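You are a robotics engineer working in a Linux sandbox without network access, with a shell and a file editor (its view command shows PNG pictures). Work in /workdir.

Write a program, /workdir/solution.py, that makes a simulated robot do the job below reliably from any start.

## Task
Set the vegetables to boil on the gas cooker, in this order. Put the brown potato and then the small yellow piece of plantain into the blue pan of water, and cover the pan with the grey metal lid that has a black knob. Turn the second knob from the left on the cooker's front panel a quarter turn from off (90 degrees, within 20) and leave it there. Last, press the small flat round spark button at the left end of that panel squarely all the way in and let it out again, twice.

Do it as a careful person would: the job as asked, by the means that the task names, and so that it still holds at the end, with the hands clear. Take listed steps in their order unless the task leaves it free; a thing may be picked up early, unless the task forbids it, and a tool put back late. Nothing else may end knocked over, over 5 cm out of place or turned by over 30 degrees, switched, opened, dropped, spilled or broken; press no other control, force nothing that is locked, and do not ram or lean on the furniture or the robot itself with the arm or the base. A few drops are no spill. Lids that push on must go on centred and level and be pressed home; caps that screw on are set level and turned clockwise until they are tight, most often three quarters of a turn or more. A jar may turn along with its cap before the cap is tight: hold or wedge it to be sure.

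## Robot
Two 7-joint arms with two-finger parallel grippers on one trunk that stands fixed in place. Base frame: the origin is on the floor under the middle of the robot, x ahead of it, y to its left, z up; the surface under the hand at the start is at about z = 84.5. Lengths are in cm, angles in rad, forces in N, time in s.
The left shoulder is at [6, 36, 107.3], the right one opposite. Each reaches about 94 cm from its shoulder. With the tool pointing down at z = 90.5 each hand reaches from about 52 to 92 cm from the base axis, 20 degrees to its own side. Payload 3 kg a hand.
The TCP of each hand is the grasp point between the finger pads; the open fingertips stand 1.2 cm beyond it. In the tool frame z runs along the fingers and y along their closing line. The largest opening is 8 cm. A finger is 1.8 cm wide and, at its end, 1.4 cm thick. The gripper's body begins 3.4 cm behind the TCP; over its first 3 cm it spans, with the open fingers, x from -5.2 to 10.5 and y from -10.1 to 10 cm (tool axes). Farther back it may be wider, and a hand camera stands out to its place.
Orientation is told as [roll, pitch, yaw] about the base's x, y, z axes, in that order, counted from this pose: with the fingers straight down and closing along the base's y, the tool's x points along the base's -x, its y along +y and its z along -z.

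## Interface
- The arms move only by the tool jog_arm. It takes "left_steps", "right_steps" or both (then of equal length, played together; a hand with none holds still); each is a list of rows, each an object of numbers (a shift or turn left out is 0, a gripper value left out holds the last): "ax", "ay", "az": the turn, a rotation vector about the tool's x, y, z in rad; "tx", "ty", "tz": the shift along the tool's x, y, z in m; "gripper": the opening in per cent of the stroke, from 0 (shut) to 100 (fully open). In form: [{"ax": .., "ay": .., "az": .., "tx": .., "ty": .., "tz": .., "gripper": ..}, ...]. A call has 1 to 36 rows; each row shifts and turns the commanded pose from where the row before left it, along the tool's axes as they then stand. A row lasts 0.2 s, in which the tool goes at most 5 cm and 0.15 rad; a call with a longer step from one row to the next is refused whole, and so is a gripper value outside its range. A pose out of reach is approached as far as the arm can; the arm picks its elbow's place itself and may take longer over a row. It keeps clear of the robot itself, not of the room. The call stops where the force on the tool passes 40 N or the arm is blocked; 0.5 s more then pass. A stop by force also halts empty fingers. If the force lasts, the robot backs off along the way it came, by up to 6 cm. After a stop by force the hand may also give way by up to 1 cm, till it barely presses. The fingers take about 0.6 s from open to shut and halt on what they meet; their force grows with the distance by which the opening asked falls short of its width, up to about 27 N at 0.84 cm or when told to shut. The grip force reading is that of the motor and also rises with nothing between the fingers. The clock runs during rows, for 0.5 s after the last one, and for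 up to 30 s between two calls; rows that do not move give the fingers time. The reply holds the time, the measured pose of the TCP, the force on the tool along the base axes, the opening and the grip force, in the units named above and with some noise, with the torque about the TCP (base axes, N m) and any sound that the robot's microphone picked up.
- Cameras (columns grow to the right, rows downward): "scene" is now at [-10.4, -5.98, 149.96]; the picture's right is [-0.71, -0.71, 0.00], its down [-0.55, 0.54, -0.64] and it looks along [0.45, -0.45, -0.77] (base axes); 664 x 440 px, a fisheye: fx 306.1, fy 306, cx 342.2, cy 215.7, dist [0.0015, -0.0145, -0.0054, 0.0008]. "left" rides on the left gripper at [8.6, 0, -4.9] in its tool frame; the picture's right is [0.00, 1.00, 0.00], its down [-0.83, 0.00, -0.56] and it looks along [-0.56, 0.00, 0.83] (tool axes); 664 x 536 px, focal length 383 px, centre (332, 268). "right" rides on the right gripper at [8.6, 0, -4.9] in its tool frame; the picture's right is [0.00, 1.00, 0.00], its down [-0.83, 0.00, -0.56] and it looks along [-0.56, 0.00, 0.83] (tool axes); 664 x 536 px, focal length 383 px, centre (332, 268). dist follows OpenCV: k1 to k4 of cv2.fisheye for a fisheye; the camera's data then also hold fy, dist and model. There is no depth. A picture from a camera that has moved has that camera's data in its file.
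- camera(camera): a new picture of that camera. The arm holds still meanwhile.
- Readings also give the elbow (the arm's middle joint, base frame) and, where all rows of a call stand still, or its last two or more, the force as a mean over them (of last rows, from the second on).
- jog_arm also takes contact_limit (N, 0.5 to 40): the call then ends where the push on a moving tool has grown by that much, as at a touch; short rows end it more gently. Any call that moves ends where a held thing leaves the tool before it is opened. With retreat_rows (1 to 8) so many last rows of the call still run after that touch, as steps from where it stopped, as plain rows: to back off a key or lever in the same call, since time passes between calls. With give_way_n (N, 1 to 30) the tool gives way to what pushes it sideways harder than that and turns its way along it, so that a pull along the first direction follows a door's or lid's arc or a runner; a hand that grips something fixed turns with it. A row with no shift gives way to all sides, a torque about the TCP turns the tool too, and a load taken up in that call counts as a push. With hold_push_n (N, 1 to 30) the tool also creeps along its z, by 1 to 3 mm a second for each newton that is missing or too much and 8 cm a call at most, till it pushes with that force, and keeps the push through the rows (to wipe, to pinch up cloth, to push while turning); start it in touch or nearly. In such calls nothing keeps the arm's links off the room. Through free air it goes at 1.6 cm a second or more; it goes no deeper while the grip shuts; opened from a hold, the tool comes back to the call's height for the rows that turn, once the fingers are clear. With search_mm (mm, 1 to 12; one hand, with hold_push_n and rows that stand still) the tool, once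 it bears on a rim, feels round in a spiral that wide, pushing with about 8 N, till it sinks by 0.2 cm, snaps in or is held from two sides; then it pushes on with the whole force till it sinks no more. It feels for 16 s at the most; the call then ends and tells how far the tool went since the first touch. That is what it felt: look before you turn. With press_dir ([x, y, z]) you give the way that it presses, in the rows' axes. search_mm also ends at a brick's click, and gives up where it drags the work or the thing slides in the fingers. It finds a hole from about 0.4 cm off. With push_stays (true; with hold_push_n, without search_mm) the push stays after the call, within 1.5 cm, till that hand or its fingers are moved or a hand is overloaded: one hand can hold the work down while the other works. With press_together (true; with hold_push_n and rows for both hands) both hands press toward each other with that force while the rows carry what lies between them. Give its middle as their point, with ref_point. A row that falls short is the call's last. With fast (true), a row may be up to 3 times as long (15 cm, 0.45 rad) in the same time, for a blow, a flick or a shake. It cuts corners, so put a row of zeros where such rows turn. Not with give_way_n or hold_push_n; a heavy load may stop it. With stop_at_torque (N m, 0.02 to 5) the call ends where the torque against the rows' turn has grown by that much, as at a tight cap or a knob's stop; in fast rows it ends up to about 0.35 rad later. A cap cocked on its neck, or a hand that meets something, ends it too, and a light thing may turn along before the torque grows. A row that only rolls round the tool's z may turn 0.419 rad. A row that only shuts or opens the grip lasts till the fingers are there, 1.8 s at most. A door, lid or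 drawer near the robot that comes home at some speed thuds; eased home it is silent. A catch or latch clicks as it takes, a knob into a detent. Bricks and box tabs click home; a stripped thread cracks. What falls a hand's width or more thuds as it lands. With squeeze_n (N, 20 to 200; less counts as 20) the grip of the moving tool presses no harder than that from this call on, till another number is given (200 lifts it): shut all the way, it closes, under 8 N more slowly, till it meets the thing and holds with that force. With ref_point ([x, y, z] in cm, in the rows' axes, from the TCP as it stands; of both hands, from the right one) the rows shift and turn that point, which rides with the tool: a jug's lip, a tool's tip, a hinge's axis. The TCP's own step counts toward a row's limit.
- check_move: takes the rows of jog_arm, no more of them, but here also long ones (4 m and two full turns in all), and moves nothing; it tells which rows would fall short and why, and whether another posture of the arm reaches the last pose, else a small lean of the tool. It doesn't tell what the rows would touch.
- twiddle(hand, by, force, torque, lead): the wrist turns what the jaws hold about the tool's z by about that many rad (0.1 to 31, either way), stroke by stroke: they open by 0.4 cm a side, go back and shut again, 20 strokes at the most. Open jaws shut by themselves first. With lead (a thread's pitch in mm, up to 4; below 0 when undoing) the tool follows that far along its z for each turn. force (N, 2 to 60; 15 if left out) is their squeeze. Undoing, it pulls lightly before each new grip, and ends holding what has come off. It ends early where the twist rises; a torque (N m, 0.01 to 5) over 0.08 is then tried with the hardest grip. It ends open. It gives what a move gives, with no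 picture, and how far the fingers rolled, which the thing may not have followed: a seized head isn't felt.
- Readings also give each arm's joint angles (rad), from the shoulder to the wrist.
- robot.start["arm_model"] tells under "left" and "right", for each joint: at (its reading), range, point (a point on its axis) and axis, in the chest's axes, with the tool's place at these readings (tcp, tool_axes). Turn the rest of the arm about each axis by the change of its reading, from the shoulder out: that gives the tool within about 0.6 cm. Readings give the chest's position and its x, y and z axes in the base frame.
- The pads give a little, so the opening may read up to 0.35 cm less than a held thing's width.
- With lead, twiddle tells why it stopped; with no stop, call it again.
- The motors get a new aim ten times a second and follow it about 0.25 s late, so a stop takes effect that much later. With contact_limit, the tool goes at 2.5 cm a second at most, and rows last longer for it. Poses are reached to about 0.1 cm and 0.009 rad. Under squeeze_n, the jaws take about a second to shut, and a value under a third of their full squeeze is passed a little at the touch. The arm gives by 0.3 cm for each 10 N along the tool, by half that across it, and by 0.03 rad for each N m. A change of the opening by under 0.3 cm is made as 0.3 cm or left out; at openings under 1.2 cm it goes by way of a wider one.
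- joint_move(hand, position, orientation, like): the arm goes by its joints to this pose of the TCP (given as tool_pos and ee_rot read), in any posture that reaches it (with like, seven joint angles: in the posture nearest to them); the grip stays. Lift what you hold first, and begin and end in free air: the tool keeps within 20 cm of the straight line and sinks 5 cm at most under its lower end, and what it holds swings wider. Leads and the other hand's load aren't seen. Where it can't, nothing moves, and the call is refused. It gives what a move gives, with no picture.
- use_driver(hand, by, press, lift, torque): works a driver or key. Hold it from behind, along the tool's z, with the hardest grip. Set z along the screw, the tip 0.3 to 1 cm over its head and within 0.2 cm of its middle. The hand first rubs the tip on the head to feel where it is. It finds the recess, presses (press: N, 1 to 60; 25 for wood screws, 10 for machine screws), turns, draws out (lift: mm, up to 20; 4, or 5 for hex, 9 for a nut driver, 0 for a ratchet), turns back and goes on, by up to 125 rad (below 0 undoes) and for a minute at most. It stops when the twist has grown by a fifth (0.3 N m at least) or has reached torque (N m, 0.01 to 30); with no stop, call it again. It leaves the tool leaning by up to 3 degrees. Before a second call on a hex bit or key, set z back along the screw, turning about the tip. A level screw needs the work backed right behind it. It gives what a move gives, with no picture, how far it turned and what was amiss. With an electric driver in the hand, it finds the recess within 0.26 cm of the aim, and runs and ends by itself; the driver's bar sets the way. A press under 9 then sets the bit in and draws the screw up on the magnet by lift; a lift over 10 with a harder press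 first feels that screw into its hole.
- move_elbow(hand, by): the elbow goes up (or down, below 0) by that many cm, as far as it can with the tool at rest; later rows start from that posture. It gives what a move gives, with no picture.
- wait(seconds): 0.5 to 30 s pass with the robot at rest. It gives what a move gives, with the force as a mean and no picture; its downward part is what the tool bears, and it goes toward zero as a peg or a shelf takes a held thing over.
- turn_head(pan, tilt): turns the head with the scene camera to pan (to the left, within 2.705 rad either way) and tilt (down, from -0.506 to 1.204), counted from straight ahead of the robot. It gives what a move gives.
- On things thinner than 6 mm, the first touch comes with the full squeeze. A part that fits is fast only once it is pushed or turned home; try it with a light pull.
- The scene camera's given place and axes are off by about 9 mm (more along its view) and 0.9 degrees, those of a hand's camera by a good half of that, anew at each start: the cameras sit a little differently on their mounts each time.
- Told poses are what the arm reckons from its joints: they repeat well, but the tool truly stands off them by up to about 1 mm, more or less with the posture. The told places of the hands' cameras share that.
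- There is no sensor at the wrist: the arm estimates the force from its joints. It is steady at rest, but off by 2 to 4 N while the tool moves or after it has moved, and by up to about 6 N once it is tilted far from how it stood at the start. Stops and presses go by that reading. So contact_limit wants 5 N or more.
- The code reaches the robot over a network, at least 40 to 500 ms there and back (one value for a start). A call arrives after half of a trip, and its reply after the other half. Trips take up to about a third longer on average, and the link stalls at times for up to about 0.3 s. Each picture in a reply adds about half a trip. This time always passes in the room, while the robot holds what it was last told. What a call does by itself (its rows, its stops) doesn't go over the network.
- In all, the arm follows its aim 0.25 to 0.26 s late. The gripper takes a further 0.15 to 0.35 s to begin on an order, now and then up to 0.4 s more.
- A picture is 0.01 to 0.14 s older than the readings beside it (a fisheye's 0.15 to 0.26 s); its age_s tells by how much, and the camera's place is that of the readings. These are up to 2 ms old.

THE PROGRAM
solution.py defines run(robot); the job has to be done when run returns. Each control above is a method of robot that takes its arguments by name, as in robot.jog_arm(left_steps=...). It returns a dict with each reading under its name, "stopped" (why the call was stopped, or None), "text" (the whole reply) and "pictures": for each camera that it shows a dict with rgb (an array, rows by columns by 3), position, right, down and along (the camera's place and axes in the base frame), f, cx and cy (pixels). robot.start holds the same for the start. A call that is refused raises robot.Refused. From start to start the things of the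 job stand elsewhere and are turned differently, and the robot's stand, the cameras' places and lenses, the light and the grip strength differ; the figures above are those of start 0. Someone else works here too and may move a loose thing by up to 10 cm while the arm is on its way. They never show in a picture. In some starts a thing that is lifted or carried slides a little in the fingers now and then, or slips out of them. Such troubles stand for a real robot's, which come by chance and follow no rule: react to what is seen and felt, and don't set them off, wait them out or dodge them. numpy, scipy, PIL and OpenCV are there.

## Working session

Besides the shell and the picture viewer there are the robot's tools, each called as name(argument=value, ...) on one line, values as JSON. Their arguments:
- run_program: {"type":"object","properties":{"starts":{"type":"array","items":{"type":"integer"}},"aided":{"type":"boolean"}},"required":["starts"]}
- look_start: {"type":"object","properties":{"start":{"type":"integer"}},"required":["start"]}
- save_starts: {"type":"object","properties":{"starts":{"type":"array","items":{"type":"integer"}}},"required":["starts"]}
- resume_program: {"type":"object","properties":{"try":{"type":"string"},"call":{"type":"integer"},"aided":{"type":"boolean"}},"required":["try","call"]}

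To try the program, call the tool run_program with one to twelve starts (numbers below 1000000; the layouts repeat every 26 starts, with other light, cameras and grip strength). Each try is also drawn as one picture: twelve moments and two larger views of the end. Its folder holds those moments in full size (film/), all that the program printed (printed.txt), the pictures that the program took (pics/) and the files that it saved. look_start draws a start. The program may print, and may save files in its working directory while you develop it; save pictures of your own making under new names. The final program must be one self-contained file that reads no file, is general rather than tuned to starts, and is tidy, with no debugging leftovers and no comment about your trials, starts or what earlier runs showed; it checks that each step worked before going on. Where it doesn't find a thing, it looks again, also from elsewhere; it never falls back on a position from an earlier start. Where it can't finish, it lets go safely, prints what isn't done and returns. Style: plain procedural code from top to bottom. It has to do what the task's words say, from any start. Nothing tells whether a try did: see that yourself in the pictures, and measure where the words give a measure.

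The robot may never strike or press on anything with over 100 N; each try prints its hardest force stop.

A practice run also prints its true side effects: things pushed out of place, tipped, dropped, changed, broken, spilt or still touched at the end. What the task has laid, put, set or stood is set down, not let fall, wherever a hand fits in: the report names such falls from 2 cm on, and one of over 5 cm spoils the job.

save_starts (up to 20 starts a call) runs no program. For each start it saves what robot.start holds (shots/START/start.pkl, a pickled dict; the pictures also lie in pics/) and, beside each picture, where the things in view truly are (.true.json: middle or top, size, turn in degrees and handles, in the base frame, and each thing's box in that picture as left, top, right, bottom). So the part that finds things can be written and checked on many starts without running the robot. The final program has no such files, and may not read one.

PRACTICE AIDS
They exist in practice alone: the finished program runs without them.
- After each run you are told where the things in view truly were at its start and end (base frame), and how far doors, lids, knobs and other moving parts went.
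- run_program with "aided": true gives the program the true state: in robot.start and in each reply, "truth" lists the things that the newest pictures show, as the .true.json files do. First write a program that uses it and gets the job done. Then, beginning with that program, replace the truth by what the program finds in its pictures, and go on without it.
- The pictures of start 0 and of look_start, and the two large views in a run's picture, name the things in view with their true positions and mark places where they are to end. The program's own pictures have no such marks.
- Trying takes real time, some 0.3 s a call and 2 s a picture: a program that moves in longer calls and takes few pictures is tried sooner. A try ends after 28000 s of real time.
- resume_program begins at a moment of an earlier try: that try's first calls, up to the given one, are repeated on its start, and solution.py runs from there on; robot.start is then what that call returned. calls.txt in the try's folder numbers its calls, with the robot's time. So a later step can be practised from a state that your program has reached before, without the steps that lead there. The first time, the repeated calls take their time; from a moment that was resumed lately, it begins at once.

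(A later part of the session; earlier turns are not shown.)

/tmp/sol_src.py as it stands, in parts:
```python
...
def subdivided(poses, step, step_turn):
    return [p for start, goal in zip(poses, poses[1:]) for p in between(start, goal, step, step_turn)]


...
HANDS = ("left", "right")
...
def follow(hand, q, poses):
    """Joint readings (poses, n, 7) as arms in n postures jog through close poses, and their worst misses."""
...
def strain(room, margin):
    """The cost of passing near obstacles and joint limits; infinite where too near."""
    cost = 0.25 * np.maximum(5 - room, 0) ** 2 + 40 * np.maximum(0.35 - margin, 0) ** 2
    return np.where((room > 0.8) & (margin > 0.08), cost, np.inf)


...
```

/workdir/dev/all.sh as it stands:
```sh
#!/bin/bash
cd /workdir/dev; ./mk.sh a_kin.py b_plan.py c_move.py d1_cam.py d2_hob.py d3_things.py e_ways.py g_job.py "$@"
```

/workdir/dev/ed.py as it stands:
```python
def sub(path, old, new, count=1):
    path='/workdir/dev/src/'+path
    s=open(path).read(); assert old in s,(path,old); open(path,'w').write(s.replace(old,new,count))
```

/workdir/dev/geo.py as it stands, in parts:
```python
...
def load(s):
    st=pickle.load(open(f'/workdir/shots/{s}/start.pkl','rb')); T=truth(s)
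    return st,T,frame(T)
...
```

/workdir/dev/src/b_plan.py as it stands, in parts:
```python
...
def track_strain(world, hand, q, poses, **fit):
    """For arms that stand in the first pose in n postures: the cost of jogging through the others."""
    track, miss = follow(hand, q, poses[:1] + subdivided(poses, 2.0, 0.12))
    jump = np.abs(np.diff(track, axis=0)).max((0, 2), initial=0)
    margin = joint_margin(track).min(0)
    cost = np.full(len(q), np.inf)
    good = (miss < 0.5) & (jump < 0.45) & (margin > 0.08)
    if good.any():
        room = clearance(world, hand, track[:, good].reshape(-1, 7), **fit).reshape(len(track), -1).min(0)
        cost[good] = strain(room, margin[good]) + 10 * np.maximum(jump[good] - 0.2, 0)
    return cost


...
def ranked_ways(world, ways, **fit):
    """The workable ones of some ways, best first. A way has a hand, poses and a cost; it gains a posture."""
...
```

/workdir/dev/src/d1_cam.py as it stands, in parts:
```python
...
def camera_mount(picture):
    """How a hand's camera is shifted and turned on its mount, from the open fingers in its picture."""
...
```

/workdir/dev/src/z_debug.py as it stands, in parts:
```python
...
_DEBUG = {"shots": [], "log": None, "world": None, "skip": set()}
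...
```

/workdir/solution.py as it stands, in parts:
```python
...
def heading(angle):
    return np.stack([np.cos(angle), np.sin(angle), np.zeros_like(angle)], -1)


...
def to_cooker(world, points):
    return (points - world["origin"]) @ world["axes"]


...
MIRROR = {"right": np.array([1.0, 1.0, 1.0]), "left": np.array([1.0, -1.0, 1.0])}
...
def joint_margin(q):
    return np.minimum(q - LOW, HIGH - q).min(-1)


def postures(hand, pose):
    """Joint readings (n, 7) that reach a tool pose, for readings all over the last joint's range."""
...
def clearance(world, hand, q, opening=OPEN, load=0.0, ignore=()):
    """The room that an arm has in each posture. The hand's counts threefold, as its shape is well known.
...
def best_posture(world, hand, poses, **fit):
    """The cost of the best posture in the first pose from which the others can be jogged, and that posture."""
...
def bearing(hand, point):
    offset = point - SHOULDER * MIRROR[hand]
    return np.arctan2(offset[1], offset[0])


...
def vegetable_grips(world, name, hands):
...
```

```bash
cd /workdir/dev; grep -n "= measure\|= origin\|still_there" /workdir/runs/131_start306/log.txt | cut -c1-200; cat > w19.py <<'EOF'
import pickle,sys,numpy as np
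sys.path.insert(0,'/workdir')
import solution as S
np.set_printoptions(precision=2,suppress=True,linewidth=200)
d=pickle.load(open('/workdir/runs/131_start306/data.pkl','rb'))
s=d['shots'][-1]
world=dict(s['state'],readings=s['r'],held=None,parked=set()); world['in pan']={'potato':np.zeros(3)}
print({k:(S.to_cooker(world,v['place']),v['place']) for k,v in world['things'].items()})
world['things']['plantain'].pop('closing',None)
p=world['things']['plantain']['place']
print(np.linalg.norm(p-S.SHOULDER*S.MIRROR['left']))
for way in S.vegetable_grips(world,'plantain',['left']):
    ch=[len(S.postures('left',x)) for x in way['poses']]
    if min(ch)>0:
        q=S.postures('left',way['poses'][1])
        room=S.clearance(world,'left',q,opening=6,ignore=('plantain','other arm'))
        print(round(way['cost'],2),ch,room.max(),S.joint_margin(q).max(),S.best_posture(world,'left',way['poses'],opening=6,ignore=('plantain','other arm'))[0])
EOF
python w19.py
```

```text
9:   = origin [58.12041796 -8.79018622  0.        ] 0.0
51:   = measure potato -> {'place': [4.01, 35.83, 91.04], 'closing': 1.4} cpu 0.0
54:25 pic 6 right put_in_pan>take>still_there>snap
57:   = still_there right potato -> True cpu 0.1
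60:28 pic 7 right put_in_pan>take>still_there>snap
63:   = still_there right potato -> True cpu 0.1
123:   = measure plantain -> {'place': [34.92, 39.28, 90.07], 'closing': None} cpu 0.0
127:70 pic 15 left put_in_pan>take>still_there>snap
130:   = still_there left plantain -> True cpu 0.7
133:73 pic 16 left put_in_pan>take>still_there>snap
136:   = still_there left plantain -> False cpu 0.1
164:   = measure plantain -> {'place': [40.49, 33.84, 90.07], 'closing': None} cpu 0.0
183:   = measure plantain -> {'place': [40.5, 33.86, 90.05], 'closing': None} cpu 0.0
202:   = measure plantain -> {'place': [40.49, 33.85, 90.12], 'closing': None} cpu 0.0
221:   = measure plantain -> {'place': [40.5, 33.84, 90.06], 'closing': None} cpu 0.0
240:   = measure plantain -> {'place': [40.51, 33.84, 90.1], 'closing': None} cpu 0.0
259:   = measure plantain -> {'place': [40.51, 33.82, 90.02], 'closing': None} cpu 0.0
278:   = measure plantain -> {'place': [40.52, 33.83, 90.1], 'closing': None} cpu 0.0
297:   = measure plantain -> {'place': [40.52, 33.83, 90.0], 'closing': None} cpu 0.0
316:   = measure plantain -> {'place': [40.51, 33.82, 90.05], 'closing': None} cpu 0.0
{'pan': (array([18.91,  6.48, 96.1 ]), array([77.03, -2.31, 96.1 ])), 'lid': (array([ 25.3 , -17.17,  91.7 ]), array([ 83.42, -25.96,  91.7 ])), 'plantain': (array([40.52, 33.83, 90.  ]), array([98.64, 25.04, 90.  ]))}
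94.87659245320623
4.79 [35, 7, 27] -9.636950291386405 0.15622919286229836 inf
5.78 [55, 15, 35] -13.143588700285655 0.23414160107245025 inf
6.85 [105, 15, 53] -16.52911161615757 0.2088956109963464 inf
4.79 [26, 8, 22] 2.6571905156213913 0.1560280205426931 inf
5.78 [36, 14, 26] 0.5197582607210509 0.2340367185356908 inf
6.85 [102, 14, 34] -2.013909118456422 0.20880627124868817 inf
```

```bash
cd /workdir/dev; cat >> w19.py <<'EOF'
print()
for way in S.vegetable_grips(world,'plantain',['left']):
    if abs(way['cost']-4.79)<0.02 and min(len(S.postures('left',x)) for x in way['poses'])>0:
        poses=way['poses']; q=S.postures('left',poses[0])
        c=S.strain(S.clearance(world,'left',q,opening=6,ignore=('plantain','other arm')),S.joint_margin(q))
        q=q[np.isfinite(c)]
        if not len(q): continue
        track,miss=S.follow('left',q,poses[:1]+S.subdivided(poses,2.0,0.12))
        jump=np.abs(np.diff(track,axis=0)).max((0,2))
        room=S.clearance(world,'left',track.reshape(-1,7),opening=6,ignore=('plantain','other arm')).reshape(len(track),-1).min(0)
        for i in range(len(q)): print(q[i],'miss %.2f jump %.2f margin %.2f room %.2f'%(miss[i],jump[i],S.joint_margin(track).min(0)[i],room[i]))
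        i=jump.argmin(); print(track[:,i])
EOF
python w19.py | tail -42
```

```text
 [ 0.12  1.2  -0.    0.9   0.01  0.16 -0.  ]
 [ 0.12  1.37 -0.    0.63  0.01  0.27 -0.  ]
 [ 0.12  1.23 -0.    0.84  0.01  0.2  -0.  ]
 [ 0.12  1.15 -0.    0.95  0.01  0.17 -0.  ]
 [ 0.12  1.08 -0.    1.05  0.01  0.14 -0.  ]
 [ 0.12  1.02 -0.    1.13  0.01  0.13 -0.  ]]
[ 0.25  0.88 -0.11  1.37  0.49  0.02 -3.53] miss 1.16 jump 0.28 margin 0.12 room 2.63
[ 0.22  0.88 -0.09  1.38  0.42  0.02 -3.47] miss 1.08 jump 0.28 margin 0.16 room 2.64
[ 0.2   0.87 -0.07  1.39  0.34  0.01 -3.42] miss 1.01 jump 0.28 margin 0.16 room 2.65
[ 0.18  0.87 -0.05  1.39  0.27  0.01 -3.36] miss 0.95 jump 0.28 margin 0.17 room 2.66
[ 0.17  0.87 -0.04  1.4   0.2   0.   -3.3 ] miss 0.90 jump 0.28 margin 0.17 room 2.67
[ 0.15  0.87 -0.02  1.4   0.13 -0.   -3.24] miss 0.87 jump 0.28 margin 0.18 room 2.68
[ 0.13  0.87 -0.01  1.4   0.05 -0.   -3.19] miss 0.86 jump 0.28 margin 0.18 room 2.68
[ 0.11  0.87  0.    1.4  -0.02 -0.   -3.13] miss 0.85 jump 0.28 margin 0.18 room 2.68
[ 0.1   0.87  0.02  1.4  -0.09 -0.   -3.07] miss 0.86 jump 0.28 margin 0.18 room 2.68
[ 0.08  0.87  0.03  1.4  -0.16  0.   -3.01] miss 0.89 jump 0.28 margin 0.18 room 2.67
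[ 0.06  0.87  0.05  1.39 -0.23  0.   -2.95] miss 0.92 jump 0.28 margin 0.17 room 2.67
[ 0.04  0.87  0.06  1.39 -0.3   0.01 -2.9 ] miss 0.98 jump 0.28 margin 0.17 room 2.65
[ 0.02  0.88  0.08  1.38 -0.38  0.01 -2.84] miss 1.04 jump 0.28 margin 0.16 room 2.52
[ 0.    0.88  0.1   1.38 -0.45  0.02 -2.78] miss 1.12 jump 0.28 margin 0.16 room 2.39
[-0.02  0.88  0.12  1.37 -0.53  0.03 -2.72] miss 1.21 jump 0.28 margin 0.15 room 2.28
[-0.05  0.89  0.15  1.36 -0.61  0.04 -2.66] miss 1.31 jump 0.28 margin 0.14 room 2.17
[-0.08  0.89  0.18  1.34 -0.69  0.05 -2.61] miss 1.44 jump 0.28 margin 0.13 room 2.08
[-0.11  0.9   0.23  1.33 -0.78  0.07 -2.55] miss 1.59 jump 0.28 margin 0.12 room 1.99
[-0.14  0.91  0.28  1.32 -0.88  0.09 -2.49] miss 1.78 jump 0.28 margin 0.11 room 1.90
[-0.19  0.93  0.34  1.3  -0.98  0.12 -2.43] miss 2.04 jump 0.28 margin 0.09 room 1.81
[-0.25  0.95  0.43  1.28 -1.11  0.16 -2.38] miss 2.42 jump 0.28 margin 0.08 room 1.73
[-0.33  0.99  0.57  1.27 -1.27  0.23 -2.32] miss 3.11 jump 0.29 margin 0.06 room 1.63
[-0.68  1.64  1.58  1.3  -2.16  0.83 -2.43] miss 5.16 jump 0.31 margin -0.02 room 1.53
[-0.67  1.51  1.44  1.28 -2.04  0.73 -2.38] miss 6.52 jump 0.32 margin 0.02 room 1.47
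[-0.63  1.35  1.25  1.27 -1.88  0.61 -2.32] miss 7.32 jump 0.33 margin 0.02 room 1.44
[ 2.46 -1.64 -1.56  1.3  -2.16  0.83 -2.43] miss 5.16 jump 0.31 margin -0.09 room 1.53
[[ 0.11  0.87  0.    1.4  -0.02 -0.   -3.13]
 [ 0.11  0.94  0.    1.31 -0.02  0.02 -3.13]
 [ 0.11  1.01  0.    1.2  -0.02  0.06 -3.13]
 [ 0.11  1.1   0.01  1.07 -0.02  0.1  -3.13]
 [ 0.11  1.2   0.01  0.9  -0.02  0.16 -3.13]
 [ 0.11  1.37  0.01  0.63 -0.01  0.27 -3.14]
 [ 0.11  1.24  0.01  0.84 -0.02  0.2  -3.13]
 [ 0.11  1.15  0.01  0.95 -0.02  0.17 -3.13]
 [ 0.11  1.08  0.01  1.05 -0.02  0.14 -3.13]
 [ 0.11  1.02  0.01  1.13 -0.02  0.13 -3.13]]
```

```bash
cd /workdir/dev; cp -r src src_131; python - <<'EOF'
from ed import sub
sub('b_plan.py',"good = (miss < 0.5) & (jump < 0.45) & (margin > 0.08)","good = (miss < 1.5) & (jump < 0.45) & (margin > 0.08)")
sub('b_plan.py',"""        cost[good] = strain(room, margin[good]) + 10 * np.maximum(jump[good] - 0.2, 0)
""","""        cost[good] = strain(room, margin[good])
""")
sub('b_plan.py',"""reshape(len(track), -1).min(0)
        cost[good] = strain(room, margin[good])
    return cost
""","""reshape(len(track), -1).min(0)
        cost[good] = strain(room, margin[good])
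    return cost + 10 * np.maximum(jump - 0.2, 0) + 30 * np.maximum(miss - 0.5, 0)
""")
EOF
./all.sh z_debug.py; cat > w20.py <<'EOF'
import pickle,sys,numpy as np
sys.path.insert(0,'/workdir')
import solution as S
np.set_printoptions(precision=2,suppress=True,linewidth=200)
d=pickle.load(open('/workdir/runs/131_start306/data.pkl','rb'))
s=d['shots'][-1]
world=dict(s['state'],readings=s['r'],held=None,parked=set()); world['in pan']={'potato':np.zeros(3)}
p0=world['things']['plantain']['place'].copy()
out=S.heading(S.bearing('left',p0))
for x in (-4,-3,-2,-1.5,-1,-0.5,0,0.2,0.4,0.6,1.0):
    world['things']['plantain']['place']=p0+x*out
    r=S.ranked_ways(world,S.vegetable_grips(world,'plantain',['left']),opening=6,ignore=('plantain','other arm'))
    print(x,round(np.linalg.norm(p0+x*out-S.SHOULDER*S.MIRROR['left']),2),[(round(w['cost'],1),round(w['total'],1)) for w in r[:3]])
EOF
python w20.py
```

```text
-4 90.95 [(np.float64(2.1), np.float64(3.5)), (np.float64(2.1), np.float64(4.8))]
-3 91.93 [(np.float64(3.1), np.float64(4.4)), (np.float64(3.1), np.float64(5.5))]
-2 92.91 [(np.float64(3.1), np.float64(4.8))]
-1.5 93.4 [(np.float64(3.9), np.float64(5.4)), (np.float64(3.1), np.float64(6.4))]
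-1 93.89 [(np.float64(3.9), np.float64(6.0)), (np.float64(4.8), np.float64(6.8))]
-0.5 94.39 [(np.float64(4.8), np.float64(7.1)), (np.float64(3.9), np.float64(20.9))]
0 94.88 [(np.float64(4.8), np.float64(19.5))]
0.2 95.07 []
0.4 95.27 []
0.6 95.47 []
1.0 95.86 []
```

run_program(starts=[306])

```text
start 306: the program ran to its end; ended at 289 s after 188 calls; force stops 0; side effects: none; picture: runs/132_start306/film.png
truly, at the start (base frame, cm): potato middle [61.9, 27.0, 91.2], turned -14.0 degrees; milk pan middle [77.0, -9.4, 91.9], turned -90.0 degrees; fried plantain piece middle [93.0, 30.5, 89.9], turned 40.0 degrees; pot lid middle [84.5, -26.0, 89.9], turned -90.0 degrees; front left ring knob middle [58.5, -8.7, 79.8], turned to 0.0 degrees (shut 0.0, open 150.0); spark button middle [59.3, 6.6, 79.6], slid to -0.0 (shut 0.0, open 0.3)
truly, at the end (base frame, cm): milk pan middle [76.9, -9.3, 91.9], turned -90.0 degrees; pot lid middle [76.9, -2.2, 98.4], turned -90.0 degrees; front left ring knob middle [58.5, -8.7, 79.8], turned to 90.2 degrees (shut 0.0, open 150.0); spark button middle [59.3, 6.6, 79.6], slid to -0.0 (shut 0.0, open 0.3)
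truly, parts that move: front left ring knob turns from 0 (shut) to 150 (open) degrees: 0 at the start, 0 to 90.2 on the way, 90.2 at the end; spark button slides from 0 (shut) to 3 (open) mm: -0 at the start, -0 to 3 on the way, -0 at the end; back left ring knob turns from 0 (shut) to 150 (open) degrees: 0 at the start, 0 to 0 on the way, 0 at the end; front right ring knob turns from 0 (shut) to 150 (open) degrees: 0 at the start, 0 to 0 on the way, 0 at the end; back right ring knob turns from 0 (shut) to 150 (open) degrees: 0 at the start, 0 to 0 on the way, 0 at the end; oven knob turns from 0 (shut) to 190 (open) degrees: 0 at the start, 0 to 0 on the way, 0 at the end; oven door turns from 0 (shut) to 88 (open) degrees: -0 at the start, -0 to -0 on the way, -0 at the end; hot tap turns from 0 (shut) to 120 (open) degrees: 0 at the start, 0 to 0 on the way, 0 at the end
All steps are done.
```

View /workdir/runs/132_start306/film.png

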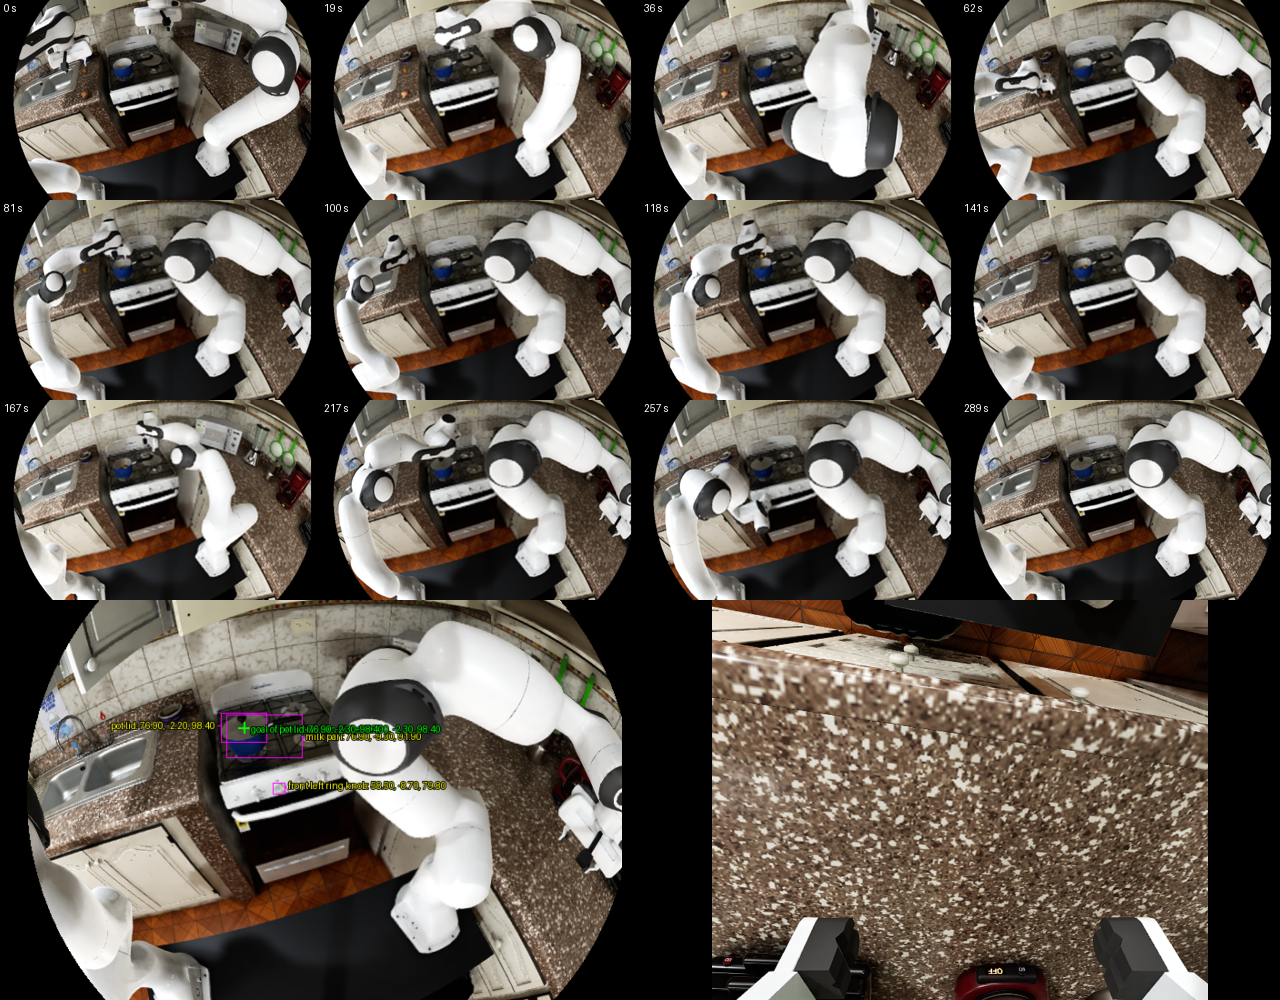

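```bash
cd /workdir/dev; grep -n "= measure\|still_there\|close_gently\|take>jog\|plantain_in\|lower_into" /workdir/runs/132_start306/log.txt | cut -c1-170 | tail -32; sed -n '/^90 /,/^135 /p' /workdir/runs/131_start334/log.txt | grep -v "joint" | cut -c1-220 | head -50
```

```text
128:   = measure plantain -> {'place': [34.93, 39.28, 90.11], 'closing': None} cpu 0.0
132:74 pic 15 left put_in_pan>take>still_there>snap
135:   = still_there left plantain -> True cpu 0.1
137:76 t107 jog_a l take>jog [32.8, 39.4, 95.6] w 6.01 0.1 F [-1.9, 1.3, -0.9] 
138:77 pic 16 left put_in_pan>take>still_there>snap
141:   = still_there left plantain -> True cpu 0.1
142:78 t111 jog_a l take>jog [34.6, 39.3, 91.1] w 6.01 0.2 F [-1.4, 0.3, 0.2] 
143:79 t112 jog_a l take>close_gently>set_fingers [34.6, 39.3, 91.1] w 3.36 8.9 F [-1.6, 0.2, 0.4] 
144:80 t114 wait l take>close_gently [34.6, 39.3, 91.1] w 3.36 8.9 F [-1.4, 0.2, 0.6] 
145:81 t115 jog_a l take>jog [34.6, 39.3, 91.8] w 3.36 8.4 F [-1.3, 0.8, -0.7] 
146:82 pic 17 left put_in_pan>take>holds>plantain_in_hand>snap
147:   = plantain_in_hand left -> True cpu 0.0
149:84 pic 18 left put_in_pan>carry>holds>plantain_in_hand>snap
150:   = plantain_in_hand left -> True cpu 0.0
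151:85 t118 joint l lower_into_pan>reach>travel [21.3, 4.8, 102.6] w 3.36 9.3 F [-0.8, 1.1, 1.0] 
153:86 pic 19 left put_in_pan>lower_into_pan>carry>holds>plantain_in_hand>snap
154:   = plantain_in_hand left -> True cpu 0.0
155:87 pic 20 left put_in_pan>lower_into_pan>snap
157:88 t120 jog_a l lower_into_pan>jog [21.5, 5.2, 99.6] w 3.36 9.3 F [-1.5, 0.9, 0.7] 
158:89 t124 jog_a l lower_into_pan>jog [21.4, 5.1, 93.8] w 3.36 9.3 F [-1.3, 1.0, 1.0] 
159:90 t125 jog_a l lower_into_pan>release>set_fingers [21.4, 5.1, 93.9] w 4.66 0.0 F [-1.3, 1.0, 1.2] 
160:91 t126 jog_a l lower_into_pan>release>jog [21.4, 5.0, 102.7] w 4.66 0.0 F [-1.2, 1.1, -0.9] 
161:92 t127 jog_a l lower_into_pan>release>set_fingers [21.4, 5.0, 102.6] w 7.97 0.0 F [-1.7, 1.0, -0.4] 
204:   = measure lid -> {'place': [26.37, -17.24, 91.63], 'closing': None} cpu 0.0
207:117 pic 27 right cover_pan>move_lid>take>still_there>snap
210:   = still_there right lid -> True cpu 0.1
212:119 t170 jog_a r move_lid>take>jog [26.3, -17.2, 96.9] w 5.5 0.1 F [-0.6, 0.9, -0.9] 
213:120 pic 28 right cover_pan>move_lid>take>still_there>snap
216:   = still_there right lid -> True cpu 0.1
217:121 t174 jog_a r move_lid>take>jog [26.3, -17.3, 92.0] w 5.5 0.1 F [0.6, 0.6, -0.1] 
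219:123 t176 jog_a r move_lid>take>jog [26.4, -17.2, 92.7] w 3.25 31.5 F [-1.4, -1.1, -1.0] 
252:   = measure lid -> {'place': [18.87, 6.61, 100.42], 'closing': None} cpu 0.0
90 t126 jog_a l locate>inspect>look_round>jog [7.6, 25.9, 99.7] w 8.01 0.0 F [1.4, 0.8, -1.7] 
91 pic 23 left put_in_pan>locate>inspect>look_round>snap
   = pan_rim -> None cpu 0.0
   = glimpse plantain -> [15.53, 31.81, 89.9] cpu 0.0
   = sight plantain -> {'place': [15.86, 32.33, 89.9]} cpu 0.1
   = measure plantain -> {'place': [15.73, 32.21, 90.17], 'closing': None} cpu 0.0
92 t129 jog_a l take>reach>jog [15.7, 32.2, 100.2] w 8.01 0.1 F [-0.2, -0.1, -0.1] 
   = reach -> {'hand': 'left', 'firm': True, 'cost': 2.34, 'total': 3.29} cpu 0.1
93 pic 24 left put_in_pan>take>still_there>snap
   = glimpse plantain -> [15.73, 32.0, 90.17] cpu 0.0
   = sight plantain -> {'place': [15.7, 32.24, 90.17]} cpu 0.1
   = still_there left plantain -> True cpu 0.1
94 t130 jog_a l take>set_fingers [15.7, 32.2, 100.2] w 6.01 0.1 F [0.4, -0.4, -0.1] 
95 t131 jog_a l take>jog [15.8, 32.3, 96.1] w 6.01 0.0 F [0.4, 0.7, 0.3] 
96 pic 25 left put_in_pan>take>still_there>snap
   = glimpse plantain -> [15.79, 31.61, 90.17] cpu 0.0
   = sight plantain -> {'place': [15.71, 32.29, 90.17]} cpu 0.1
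   = still_there left plantain -> True cpu 0.1
97 t134 jog_a l take>jog [15.7, 32.1, 91.1] w 6.01 0.2 F [0.3, 1.2, -0.3] 
98 t138 jog_a l take>close_gently>set_fingers [15.7, 32.1, 91.1] w 3.1 0.1 F [0.7, 0.2, 0.1] STOP stopped in row 1 (left hand): the held thing left the tool; the commanded pose is now the measured one
99 t140 wait l take>close_gently [15.7, 32.1, 91.1] w 3.1 0.0 F [0.7, 0.3, 0.2] 
100 t141 jog_a l take>close_gently>set_fingers [15.7, 32.1, 91.2] w 2.66 17.2 F [-1.0, 0.8, 3.8] 
101 t143 wait l take>close_gently [15.7, 32.1, 91.2] w 2.66 16.9 F [-0.8, 0.9, 3.7] 
102 t145 jog_a l take>jog [15.8, 32.1, 91.8] w 2.53 16.6 F [0.7, 0.7, -0.6] 
103 pic 26 left put_in_pan>take>holds>plantain_in_hand>snap
   = plantain_in_hand left -> True cpu 0.0
104 t146 jog_a l carry>jog [15.6, 32.3, 97.2] w 2.53 17.8 F [1.1, 0.2, -0.5] 
105 pic 27 left put_in_pan>carry>holds>plantain_in_hand>snap
   = plantain_in_hand left -> True cpu 0.0
106 t150 jog_a l lower_into_pan>reach>jog [21.3, 8.2, 102.5] w 2.53 17.8 F [1.5, 0.0, -0.6] 
   = reach -> {'hand': 'left', 'cost': 2.34, 'total': 3.0} cpu 0.1
107 pic 28 left put_in_pan>lower_into_pan>carry>holds>plantain_in_hand>snap
   = plantain_in_hand left -> True cpu 0.0
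108 pic 29 left put_in_pan>lower_into_pan>snap
   = pan_rim -> [18.59, 6.64, 96.1] cpu 0.0
109 t151 jog_a l lower_into_pan>jog [21.3, 8.2, 99.7] w 2.53 17.3 F [1.6, -0.2, -0.2] 
110 t155 jog_a l lower_into_pan>jog [21.2, 8.2, 92.8] w 2.53 17.2 F [0.9, -0.1, 0.3] 
111 t156 jog_a l lower_into_pan>release>set_fingers [21.2, 8.2, 92.8] w 4.73 0.1 F [0.9, -0.1, 0.5] 
112 t158 jog_a l lower_into_pan>release>jog [21.3, 8.2, 102.6] w 4.73 0.1 F [0.0, 1.6, -0.8] 
113 t159 jog_a l lower_into_pan>release>set_fingers [21.4, 8.2, 102.6] w 8.01 0.1 F [-0.2, -0.1, -1.4] 
   = reach -> {'hand': 'left', 'cost': 0.0, 'total': 0.96} cpu 0.2
117 t164 jog_a l view_pan>look_round>jog [15.1, 10.1, 106.8] w 8.01 0.0 F [1.8, 0.6, -0.1] 
118 pic 30 left put_in_pan>view_pan>look_round>snap
119 t166 jog_a l view_pan>look_round>jog [17.9, 1.9, 106.9] w 8.01 0.1 F [1.7, 0.5, 0.7] 
120 pic 31 left put_in_pan>view_pan>look_round>snap
121 t167 jog_a l view_pan>look_round>jog [9.5, 3.6, 105.8] w 8.01 0.1 F [2.4, 0.2, -0.9] 
122 pic 32 left put_in_pan>view_pan>look_round>snap
   = pan_rim -> [18.69, 6.64, 96.1] cpu 0.0
   = pan_rim -> [18.68, 6.73, 96.1] cpu 0.0
   = pan_rim -> [18.77, 6.71, 96.1] cpu 0.0
```

```bash
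cd /workdir/dev; cat src/x_exp9.py; sed -n 70,86p /workdir/runs/131_start306/calls.txt | cut -c1-160; sed -n '133,166p' /workdir/runs/131_start306/log.txt | grep -v "= " | cut -c1-150
```

```text
import os, fcntl, time, numpy as np
def run(robot):
    try:
        with open("/workdir/dev/queue.txt", "r+") as f:
            fcntl.flock(f, fcntl.LOCK_EX); L = f.read().split("\n"); v = L[0]; f.seek(0); f.truncate(); f.write("\n".join(L[1:]))
    except Exception as e:
        print("no queue", e); return
    H = "right" if robot.start["right_gripper_width"] < 7 or v.startswith("H=\"right") else "left"
    def rd(r): return f"{r[H+'_gripper_width']}/{r[H+'_grip_force']}" + ("!" if r["stopped"] else "")
    T = [robot.start["time"]]; out = [v, "=>"]
    def log(r): out.append(f"{r['time']-T[0]:.1f}s {rd(r)};"); T[0] = r["time"]; return r
    def row(w): return {"gripper": w / 8 * 100}
    def g(*ws, **k): return log(robot.jog_arm(**{H + "_steps": [row(w) if w is not None else {} for w in ws]}, **k))
    def wait(s=1.0): return log(robot.wait(seconds=s))
    def tw(**k):
        r = log(robot.twiddle(hand=H, **k)); out.append(r["text"][:300].replace("\n", "|")); return r
    def sleep(s): time.sleep(s)
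    def y(d): return log(robot.jog_arm(**{H + "_steps": [{"ty": d / 300}] * 3}))
    def ga(w, **k): return log(robot.jog_arm(**{H + "_steps": [dict(row(w), tz=-0.001)]}, **k))
    def film(n):
        for i in range(n):
            r = robot.camera(camera=H)
            pass
    def jog(rows, **k): return robot.jog_arm(**{H + "_steps": rows}, **k)
    def cycles(n, pre, ask, lift=True, seed=0, **k):
        rng = np.random.default_rng(seed); roll = 0; side = 0
        for i in range(n):
            if pre: jog([row(pre)], **k)
            time.sleep(rng.uniform(0, 0.1))
            r = jog([row(ask)], **k); a = f"{r[H+'_gripper_width']:.2f}/{r[H+'_grip_force']:.0f}"
            if not r["stopped"] and lift:
                r2 = jog([{"tz": -0.01}] * 3 + [{"tx": 0.015}] * 2 + [{"tx": -0.015}] * 2 + [{"tz": 0.01}] * 3)
            else: r2 = robot.wait(seconds=0.8)
            bad = r["stopped"] or r2["stopped"] or r[H+'_grip_force'] > 15 or r2[H+'_grip_force'] < 0.8
            out.append(a + (f"({rd(r)} {rd(r2)})" if bad else ""))
            if r["stopped"] or r2["stopped"] or r[H+'_grip_force'] > 15: out.append(f"KICK at {i}"); return
            jog([row(5.0)])
            new = rng.uniform(-0.5, 0.5); d = rng.uniform(0, 0.3) * (-1 if side > 0 else 1); side += d
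            jog([{"az": (new - roll) / 4}] * 4 + [{"ty": d / 100}]); roll = new
    def flick(n, ask, pre=3.85, seed=0):
        rng = np.random.default_rng(seed); res = []
        for i in range(n):
            jog([row(pre)]); time.sleep(rng.uniform(0, 0.1))
            r = jog([row(ask)])
            r2 = jog([{"tz": -0.002}] * 5 + [{"tz": 0.002}] * 5)
            if r2["stopped"]:
                jog([{"tz": (r2[H + "_tool_pos"][2] - r[H + "_tool_pos"][2]) / 100}])
            res.append(f"{r[H+'_gripper_width']:.2f}/{r[H+'_grip_force']:.0f}" + "!" * bool(r["stopped"]) + "?" * bool(r2["stopped"]))
            if max(r[H+'_grip_force'], r2[H+'_grip_force']) > 14 or r2[H+'_grip_force'] < 0.6 and i > 0 and (r["stopped"] or r2["stopped"]): out.append(" ".join(res) + " KICK"); return False
        out.append(f"\n z{r[H + '_tool_pos'][2]}: " + " ".join(res)); jog([row(5.0)]); return True
    def dz(d): jog([{"tz": d / 200}] * 2)
    def dx(d): jog([{"tx": d / 200}] * 2)
    def acyc(n, ask, frm=6.0, idle=2.0, seed=0, how="sleep", **k):
        rng = np.random.default_rng(seed); roll = 0; side = 0
        for i in range(n):
            time.sleep(rng.uniform(0, 0.1))
            if how == "sync": jog([{"tz": -0.001}])
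            t = robot.wait(seconds=0.5)["time"] if how == "sync" else 0
            r = jog([dict(row(ask), tz=-0.001)] if how != "sync" else [row(ask)], **k)
            if how == "sync": out.append(f"{r['time']-t:.1f}s")
            if how == "sleep": time.sleep(idle); r2 = robot.wait(seconds=0.5)
            else: r2 = robot.wait(seconds=idle + 0.5)
            out.append(f"{r[H+'_gripper_width']:.1f}>{r2[H+'_gripper_width']:.2f}/{r2[H+'_grip_force']:.0f}" + "!" * bool(r["stopped"]) + "?" * bool(r2["stopped"]))
            if not 1.5 < r2[H+'_grip_force'] < 15: out.append(f"KICK at {i}"); return
            jog([row(frm)])
            new = rng.uniform(-0.3, 0.3); d = rng.uniform(0, 0.25) * (-1 if side > 0 else 1); side += d
            jog([{"az": (new - roll) / 2}] * 2 + [{"ty": d / 100, "tz": 0.001}]); roll = new
    def cyc(n, ask, frm=6.0, seed=0, rollamp=0.0, yamp=0.0, sq=20, **k):
        rng = np.random.default_rng(seed); roll = 0; side = 0; seen = []
        for i in range(n):
            jog([row(frm)], squeeze_n=200)
            new = rng.uniform(-rollamp, rollamp); d = rng.uniform(0, yamp) * (-1 if side > 0 else 1); side += d
            if rollamp or yamp: jog([{"az": (new - roll) / 2}] * 2 + [{"ty": d / 100}]); roll = new
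            time.sleep(rng.uniform(0, 0.1))
            r = jog([row(ask)], squeeze_n=sq); r2 = robot.wait(seconds=1.0)
            seen.append(f"{r2[H+'_gripper_width']:.2f}/{r2[H+'_grip_force']:.0f}" + "!" * bool(r["stopped"]))
            if not 1.5 < r2[H+'_grip_force'] < 15: out.append(f"{seen[:2]} {seen[-3:]} stops {sum('!' in x for x in seen)} KICK at {i} roll {roll:.2f} d {d:.2f}"); return False
        out.append(f"{seen[:2]} {seen[-2:]} stops {sum('!' in x for x in seen)} none in {n};"); return True
    def lcyc(n, asks, frm=6.0, seed=0, rollamp=0.3, yamp=0.25, lift=True, **k):
        rng = np.random.default_rng(seed); roll = 0; side = 0
        for i in range(n):
            ask = asks[i % len(asks)]
            time.sleep(rng.uniform(0, 0.1))
            r = jog([row(ask)], **k); r1 = robot.wait(seconds=0.8); r2 = r1
            if lift:
                r2 = jog([{"tz": -0.005}] * 3 + [{"tx": 0.015}] * 1 + [{"tx": -0.015}] * 1)
                jog([{"tz": (r2[H + "_tool_pos"][2] - r[H + "_tool_pos"][2]) / 300 / 0.96}] * 3)
            out.append(f"{r1[H+'_gripper_width']*100-300:.0f}/{r1[H+'_grip_force']:.0f}" + "!" * bool(r["stopped"]) + "?" * bool(lift and r2["stopped"]) + "L" * (r2[H+'_grip_force'] < 0.7))
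            if r[H+'_grip_force'] > 15 or r1[H+'_grip_force'] > 15 or r1[H+'_grip_force'] < 0.7: out.append(f"KICK at {i} {rd(r)} {rd(r1)} {rd(r2)}"); return False
            jog([row(frm)])
            new = rng.uniform(-rollamp, rollamp); d = rng.uniform(0, yamp) * (-1 if side > 0 else 1); side += d
            jog([{"az": (new - roll) / 2}] * 2 + [{"ty": d / 100}]); roll = new
        return True
    def wedge(n, ask, seed=0, yamp=0.0):
        rng = np.random.default_rng(seed)
        for i in range(n):
            jog([row(3.9)]); jog([row(5.0)]); d = rng.uniform(-yamp, yamp)
            jog([{"tz": -0.008, "ty": d / 300}] * 3); jog([row(ask)])
            r0 = robot.wait(seconds=0.5)
            r = jog([{"tz": 0.002}] * 12); r2 = robot.wait(seconds=0.8)
            r3 = jog([{"tz": -0.005}] * 3); jog([{"tz": 0.005}] * 3)
            out.append(f"{d:.2f} {rd(r0)} {rd(r)} Fz{r[H+'_contact_force'][2]-r0[H+'_contact_force'][2]:.1f} z{r[H+'_tool_pos'][2]} {rd(r2)} up {rd(r3)};")
            if r["stopped"] or not 1 < r3[H+'_grip_force'] < 15: return
    exec(v, dict(locals()))
    print(*out)
70 105.0 s camera
71 106.9 s jog_arm
72 107.9 s jog_arm
73 107.9 s camera
74 109.2 s jog_arm
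75 110.2 s jog_arm
76 111.4 s jog_arm
77 113.6 s joint_move
78 114.4 s jog_arm
79 114.5 s camera
80 116.7 s jog_arm
81 118.2 s jog_arm
82 118.3 s camera
83 120.3 s jog_arm
84 120.4 s camera
85 121.7 s jog_arm
86 121.7 s camera
73 pic 16 left put_in_pan>take>still_there>snap
74 t109 jog_a l take>release>set_fingers [32.8, 39.4, 95.7] w 7.0 0.1 F [-1.9, 1.0, -0.4] 
75 t110 jog_a l take>release>jog [31.6, 39.5, 99.4] w 7.0 0.0 F [-1.1, 0.0, -1.7] 
76 t111 jog_a l take>release>set_fingers [31.6, 39.5, 99.4] w 7.99 0.1 F [-1.2, 0.6, -1.5] 
77 t114 joint l locate>inspect>look_round>reach_view>reach>travel [33.8, 40.8, 99.9] w 7.99 0.0 F [-1.6, 1.5, -0.9] 
78 t114 jog_a l locate>inspect>look_round>jog [33.9, 40.7, 99.8] w 7.99 0.0 F [-1.9, 2.1, -1.8] 
79 pic 17 left put_in_pan>locate>inspect>look_round>snap
80 t117 jog_a l locate>inspect>look_round>reach_view>reach>jog [36.6, 38.7, 99.9] w 7.99 0.0 F [-1.0, 0.7, -0.3] 
81 t118 jog_a l locate>inspect>look_round>jog [36.6, 38.2, 99.8] w 7.99 0.0 F [-1.9, 1.9, 0.6] 
82 pic 18 left put_in_pan>locate>inspect>look_round>snap
83 t120 jog_a l locate>inspect>look_round>jog [35.6, 30.1, 99.9] w 7.99 0.2 F [-1.5, 1.6, 0.7] 
84 pic 19 left put_in_pan>locate>inspect>look_round>snap
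85 t122 jog_a l locate>inspect>look_round>jog [28.9, 35.1, 99.3] w 7.99 0.0 F [-0.3, 0.8, -0.6] 
86 pic 20 left put_in_pan>locate>inspect>look_round>snap
87 t124 jog_a l locate>inspect>look_round>reach_view>reach>jog [36.5, 38.7, 99.9] w 7.99 0.0 F [-2.6, 0.6, 1.0] 
```

```bash
cd /workdir/dev; cat > src/x_exp11.py <<'EOF'


def survey(world):
    _DEBUG["world"] = world
    world["origin"], world["axes"] = np.array([58.12041796, -8.79018622, 0.0]), np.eye(3)
    for hand in HANDS:
        world["mounts"][hand].append(camera_mount(world["robot"].camera(camera=hand)["pictures"][hand]))
    world["things"] = {"pan": dict(place=np.array([77.03, -2.31, 96.1])), "lid": dict(place=np.array([83.42, -25.96, 91.7])), "plantain": dict(place=np.array([98.6, 25.0, 90.0]))}
    world["in pan"]["potato"] = np.array([75.0, -2.3, 91.0])
_pip = put_in_pan
def put_in_pan(world, name):
    if name == "plantain": _pip(world, name)
def cover_pan(world): pass
def turn_knob(world): pass
def press_button(world): pass
def let_go(world): pass
EOF
./all.sh z_debug.py x_exp11.py; cat src/d1_cam.py | head -60
```

```text
# ---------------------------------------------------------------- the hands' cameras

CAMERA_PLACE = np.array([8.6, 0.0, -4.9])     # in the tool's frame, as are its right, down and along
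CAMERA_AXES = np.array([(0.0, 1.0, 0.0), (-0.8269, 0.0, -0.5623), (-0.5623, 0.0, 0.8269)]).T
MOUNT_PLAY = np.array([0.3, 0.3, 0.6, 0.006, 0.006, 0.006])

# Edges of an open finger's black tip, from end to end in the tool's frame, and the points taken on each. The first
# shows against the room, and so counts least; the others show against the white finger.
FINGER_EDGES = np.array([((0.79, 4.35, 1.075), (0.79, 4.9, 1.075)), ((0.88, 4.98, 0.65), (0.88, 4.98, -0.55)),
                         ((0.65, 4.78, -0.62), (-0.55, 4.78, -0.62))])
EDGE_POINTS = (6, 40, 40)


def remounted(picture, position, axes, mount):
    """The picture as taken from a camera pose that is shifted and turned a little in its own axes."""
    return dict(picture, position=position + axes @ mount[:3], axes=axes @ turn(mount[3:]))


def project(picture, points):
    """The columns and rows at which points show; far outside the picture for points behind the camera."""
    local = (points - picture["position"]) @ picture["axes"]
    slopes = np.where(local[..., 2:] > 1, local[..., :2] / np.maximum(local[..., 2:], 1), 50)
    return picture["f"] * slopes + [picture["cx"] - 0.5, picture["cy"] - 0.5]


def sight_lines(picture, pixels):
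    slopes = (pixels - np.array([picture["cx"] - 0.5, picture["cy"] - 0.5])) / picture["f"]
    return np.concatenate([slopes, np.ones_like(slopes[..., :1])], -1) @ picture["axes"].T


def on_level(picture, lines, z):
    """Where lines of sight meet a height; very far off for those that don't go down."""
    return picture["position"] + lines * (z - picture["position"][2]) / np.minimum(lines[..., 2:], -1e-3)


def level_grid(middle, half, step):
    """A square table of points round a middle, with x along its rows and y along its columns."""
    offsets = np.arange(-half, half + step / 2, step)
    return middle + np.stack([*np.meshgrid(offsets, offsets), np.zeros((len(offsets),) * 2)], -1)


def values_at(image, pixels):
    """An image's values at a table of columns and rows, with NaN outside it."""
    return cv2.remap(image, pixels.astype(np.float32), None, cv2.INTER_LINEAR, borderValue=(np.nan,) * 4)


def steepest_rise(profiles, offsets):
    """For each row of values: the offset at which it rises most steeply, and that slope."""
    slopes = gaussian_filter1d(np.nan_to_num(np.gradient(profiles, offsets, axis=1)), 2, axis=1)
    return offsets[slopes.argmax(1)], slopes.max(1)


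def camera_mount(picture):
    """How a hand's camera is shifted and turned on its mount, from the open fingers in its picture."""
    grey = gaussian_filter(picture["rgb"].mean(2, dtype=np.float32), 0.7)
    edges = [np.linspace(*edge * [1, side, 1], count)[::side]
             for side in (-1, 1) for edge, count in zip(FINGER_EDGES, EDGE_POINTS)]
    points, ahead = np.vstack(edges), np.vstack([np.gradient(edge, axis=0) for edge in edges])

    def outline(mount, shifts=0.0):
```

resume_program(try="131_start306", call=76)

```text
start 306: the program ran to its end; ended at 200 s after 62 calls; force stops 0; side effects: none; picture: runs/133_start306/film.png
truly, at the start (base frame, cm): potato middle [61.9, 27.0, 91.2], turned -14.0 degrees; milk pan middle [77.0, -9.4, 91.9], turned -90.0 degrees; fried plantain piece middle [93.0, 30.5, 89.9], turned 40.0 degrees; pot lid middle [84.5, -26.0, 89.9], turned -90.0 degrees; front left ring knob middle [58.5, -8.7, 79.8], turned to 0.0 degrees (shut 0.0, open 150.0); spark button middle [59.3, 6.6, 79.6], slid to -0.0 (shut 0.0, open 0.3)
truly, at the end (base frame, cm): potato middle [76.1, 0.2, 90.5], turned -77.0 degrees; milk pan middle [77.0, -9.4, 91.9], turned -90.0 degrees; fried plantain piece middle [79.7, -3.6, 89.4], turned 13.0 degrees; pot lid middle [84.5, -26.0, 89.9], turned -90.0 degrees; front left ring knob middle [58.5, -8.7, 79.8], turned to 0.0 degrees (shut 0.0, open 150.0); spark button middle [59.3, 6.6, 79.6], slid to -0.0 (shut 0.0, open 0.3); back left ring knob middle [58.5, -0.7, 79.8], turned to 0.0 degrees (shut 0.0, open 150.0); pan support middle [88.5, -2.4, 86.1], turned -90.0 degrees; front right ring knob middle [58.5, -16.7, 79.8], turned to 0.0 degrees (shut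 0.0, open 150.0); burner cap middle [77.0, -26.0, 86.3], turned -90.0 degrees; back right ring knob middle [58.5, -24.7, 79.8], turned to 0.0 degrees (shut 0.0, open 150.0); pan support middle [88.5, -26.0, 86.1], turned -90.0 degrees
truly, parts that move: front left ring knob turns from 0 (shut) to 150 (open) degrees: 0 at the start, 0 to 0 on the way, 0 at the end; spark button slides from 0 (shut) to 3 (open) mm: -0 at the start, -0 to -0 on the way, -0 at the end; back left ring knob turns from 0 (shut) to 150 (open) degrees: 0 at the start, 0 to 0 on the way, 0 at the end; front right ring knob turns from 0 (shut) to 150 (open) degrees: 0 at the start, 0 to 0 on the way, 0 at the end; back right ring knob turns from 0 (shut) to 150 (open) degrees: 0 at the start, 0 to 0 on the way, 0 at the end; oven knob turns from 0 (shut) to 190 (open) degrees: 0 at the start, 0 to 0 on the way, 0 at the end; oven door turns from 0 (shut) to 88 (open) degrees: -0 at the start, -0 to -0 on the way, -0 at the end; hot tap turns from 0 (shut) to 120 (open) degrees: 0 at the start, 0 to 0 on the way, 0 at the end
All steps are done.
```

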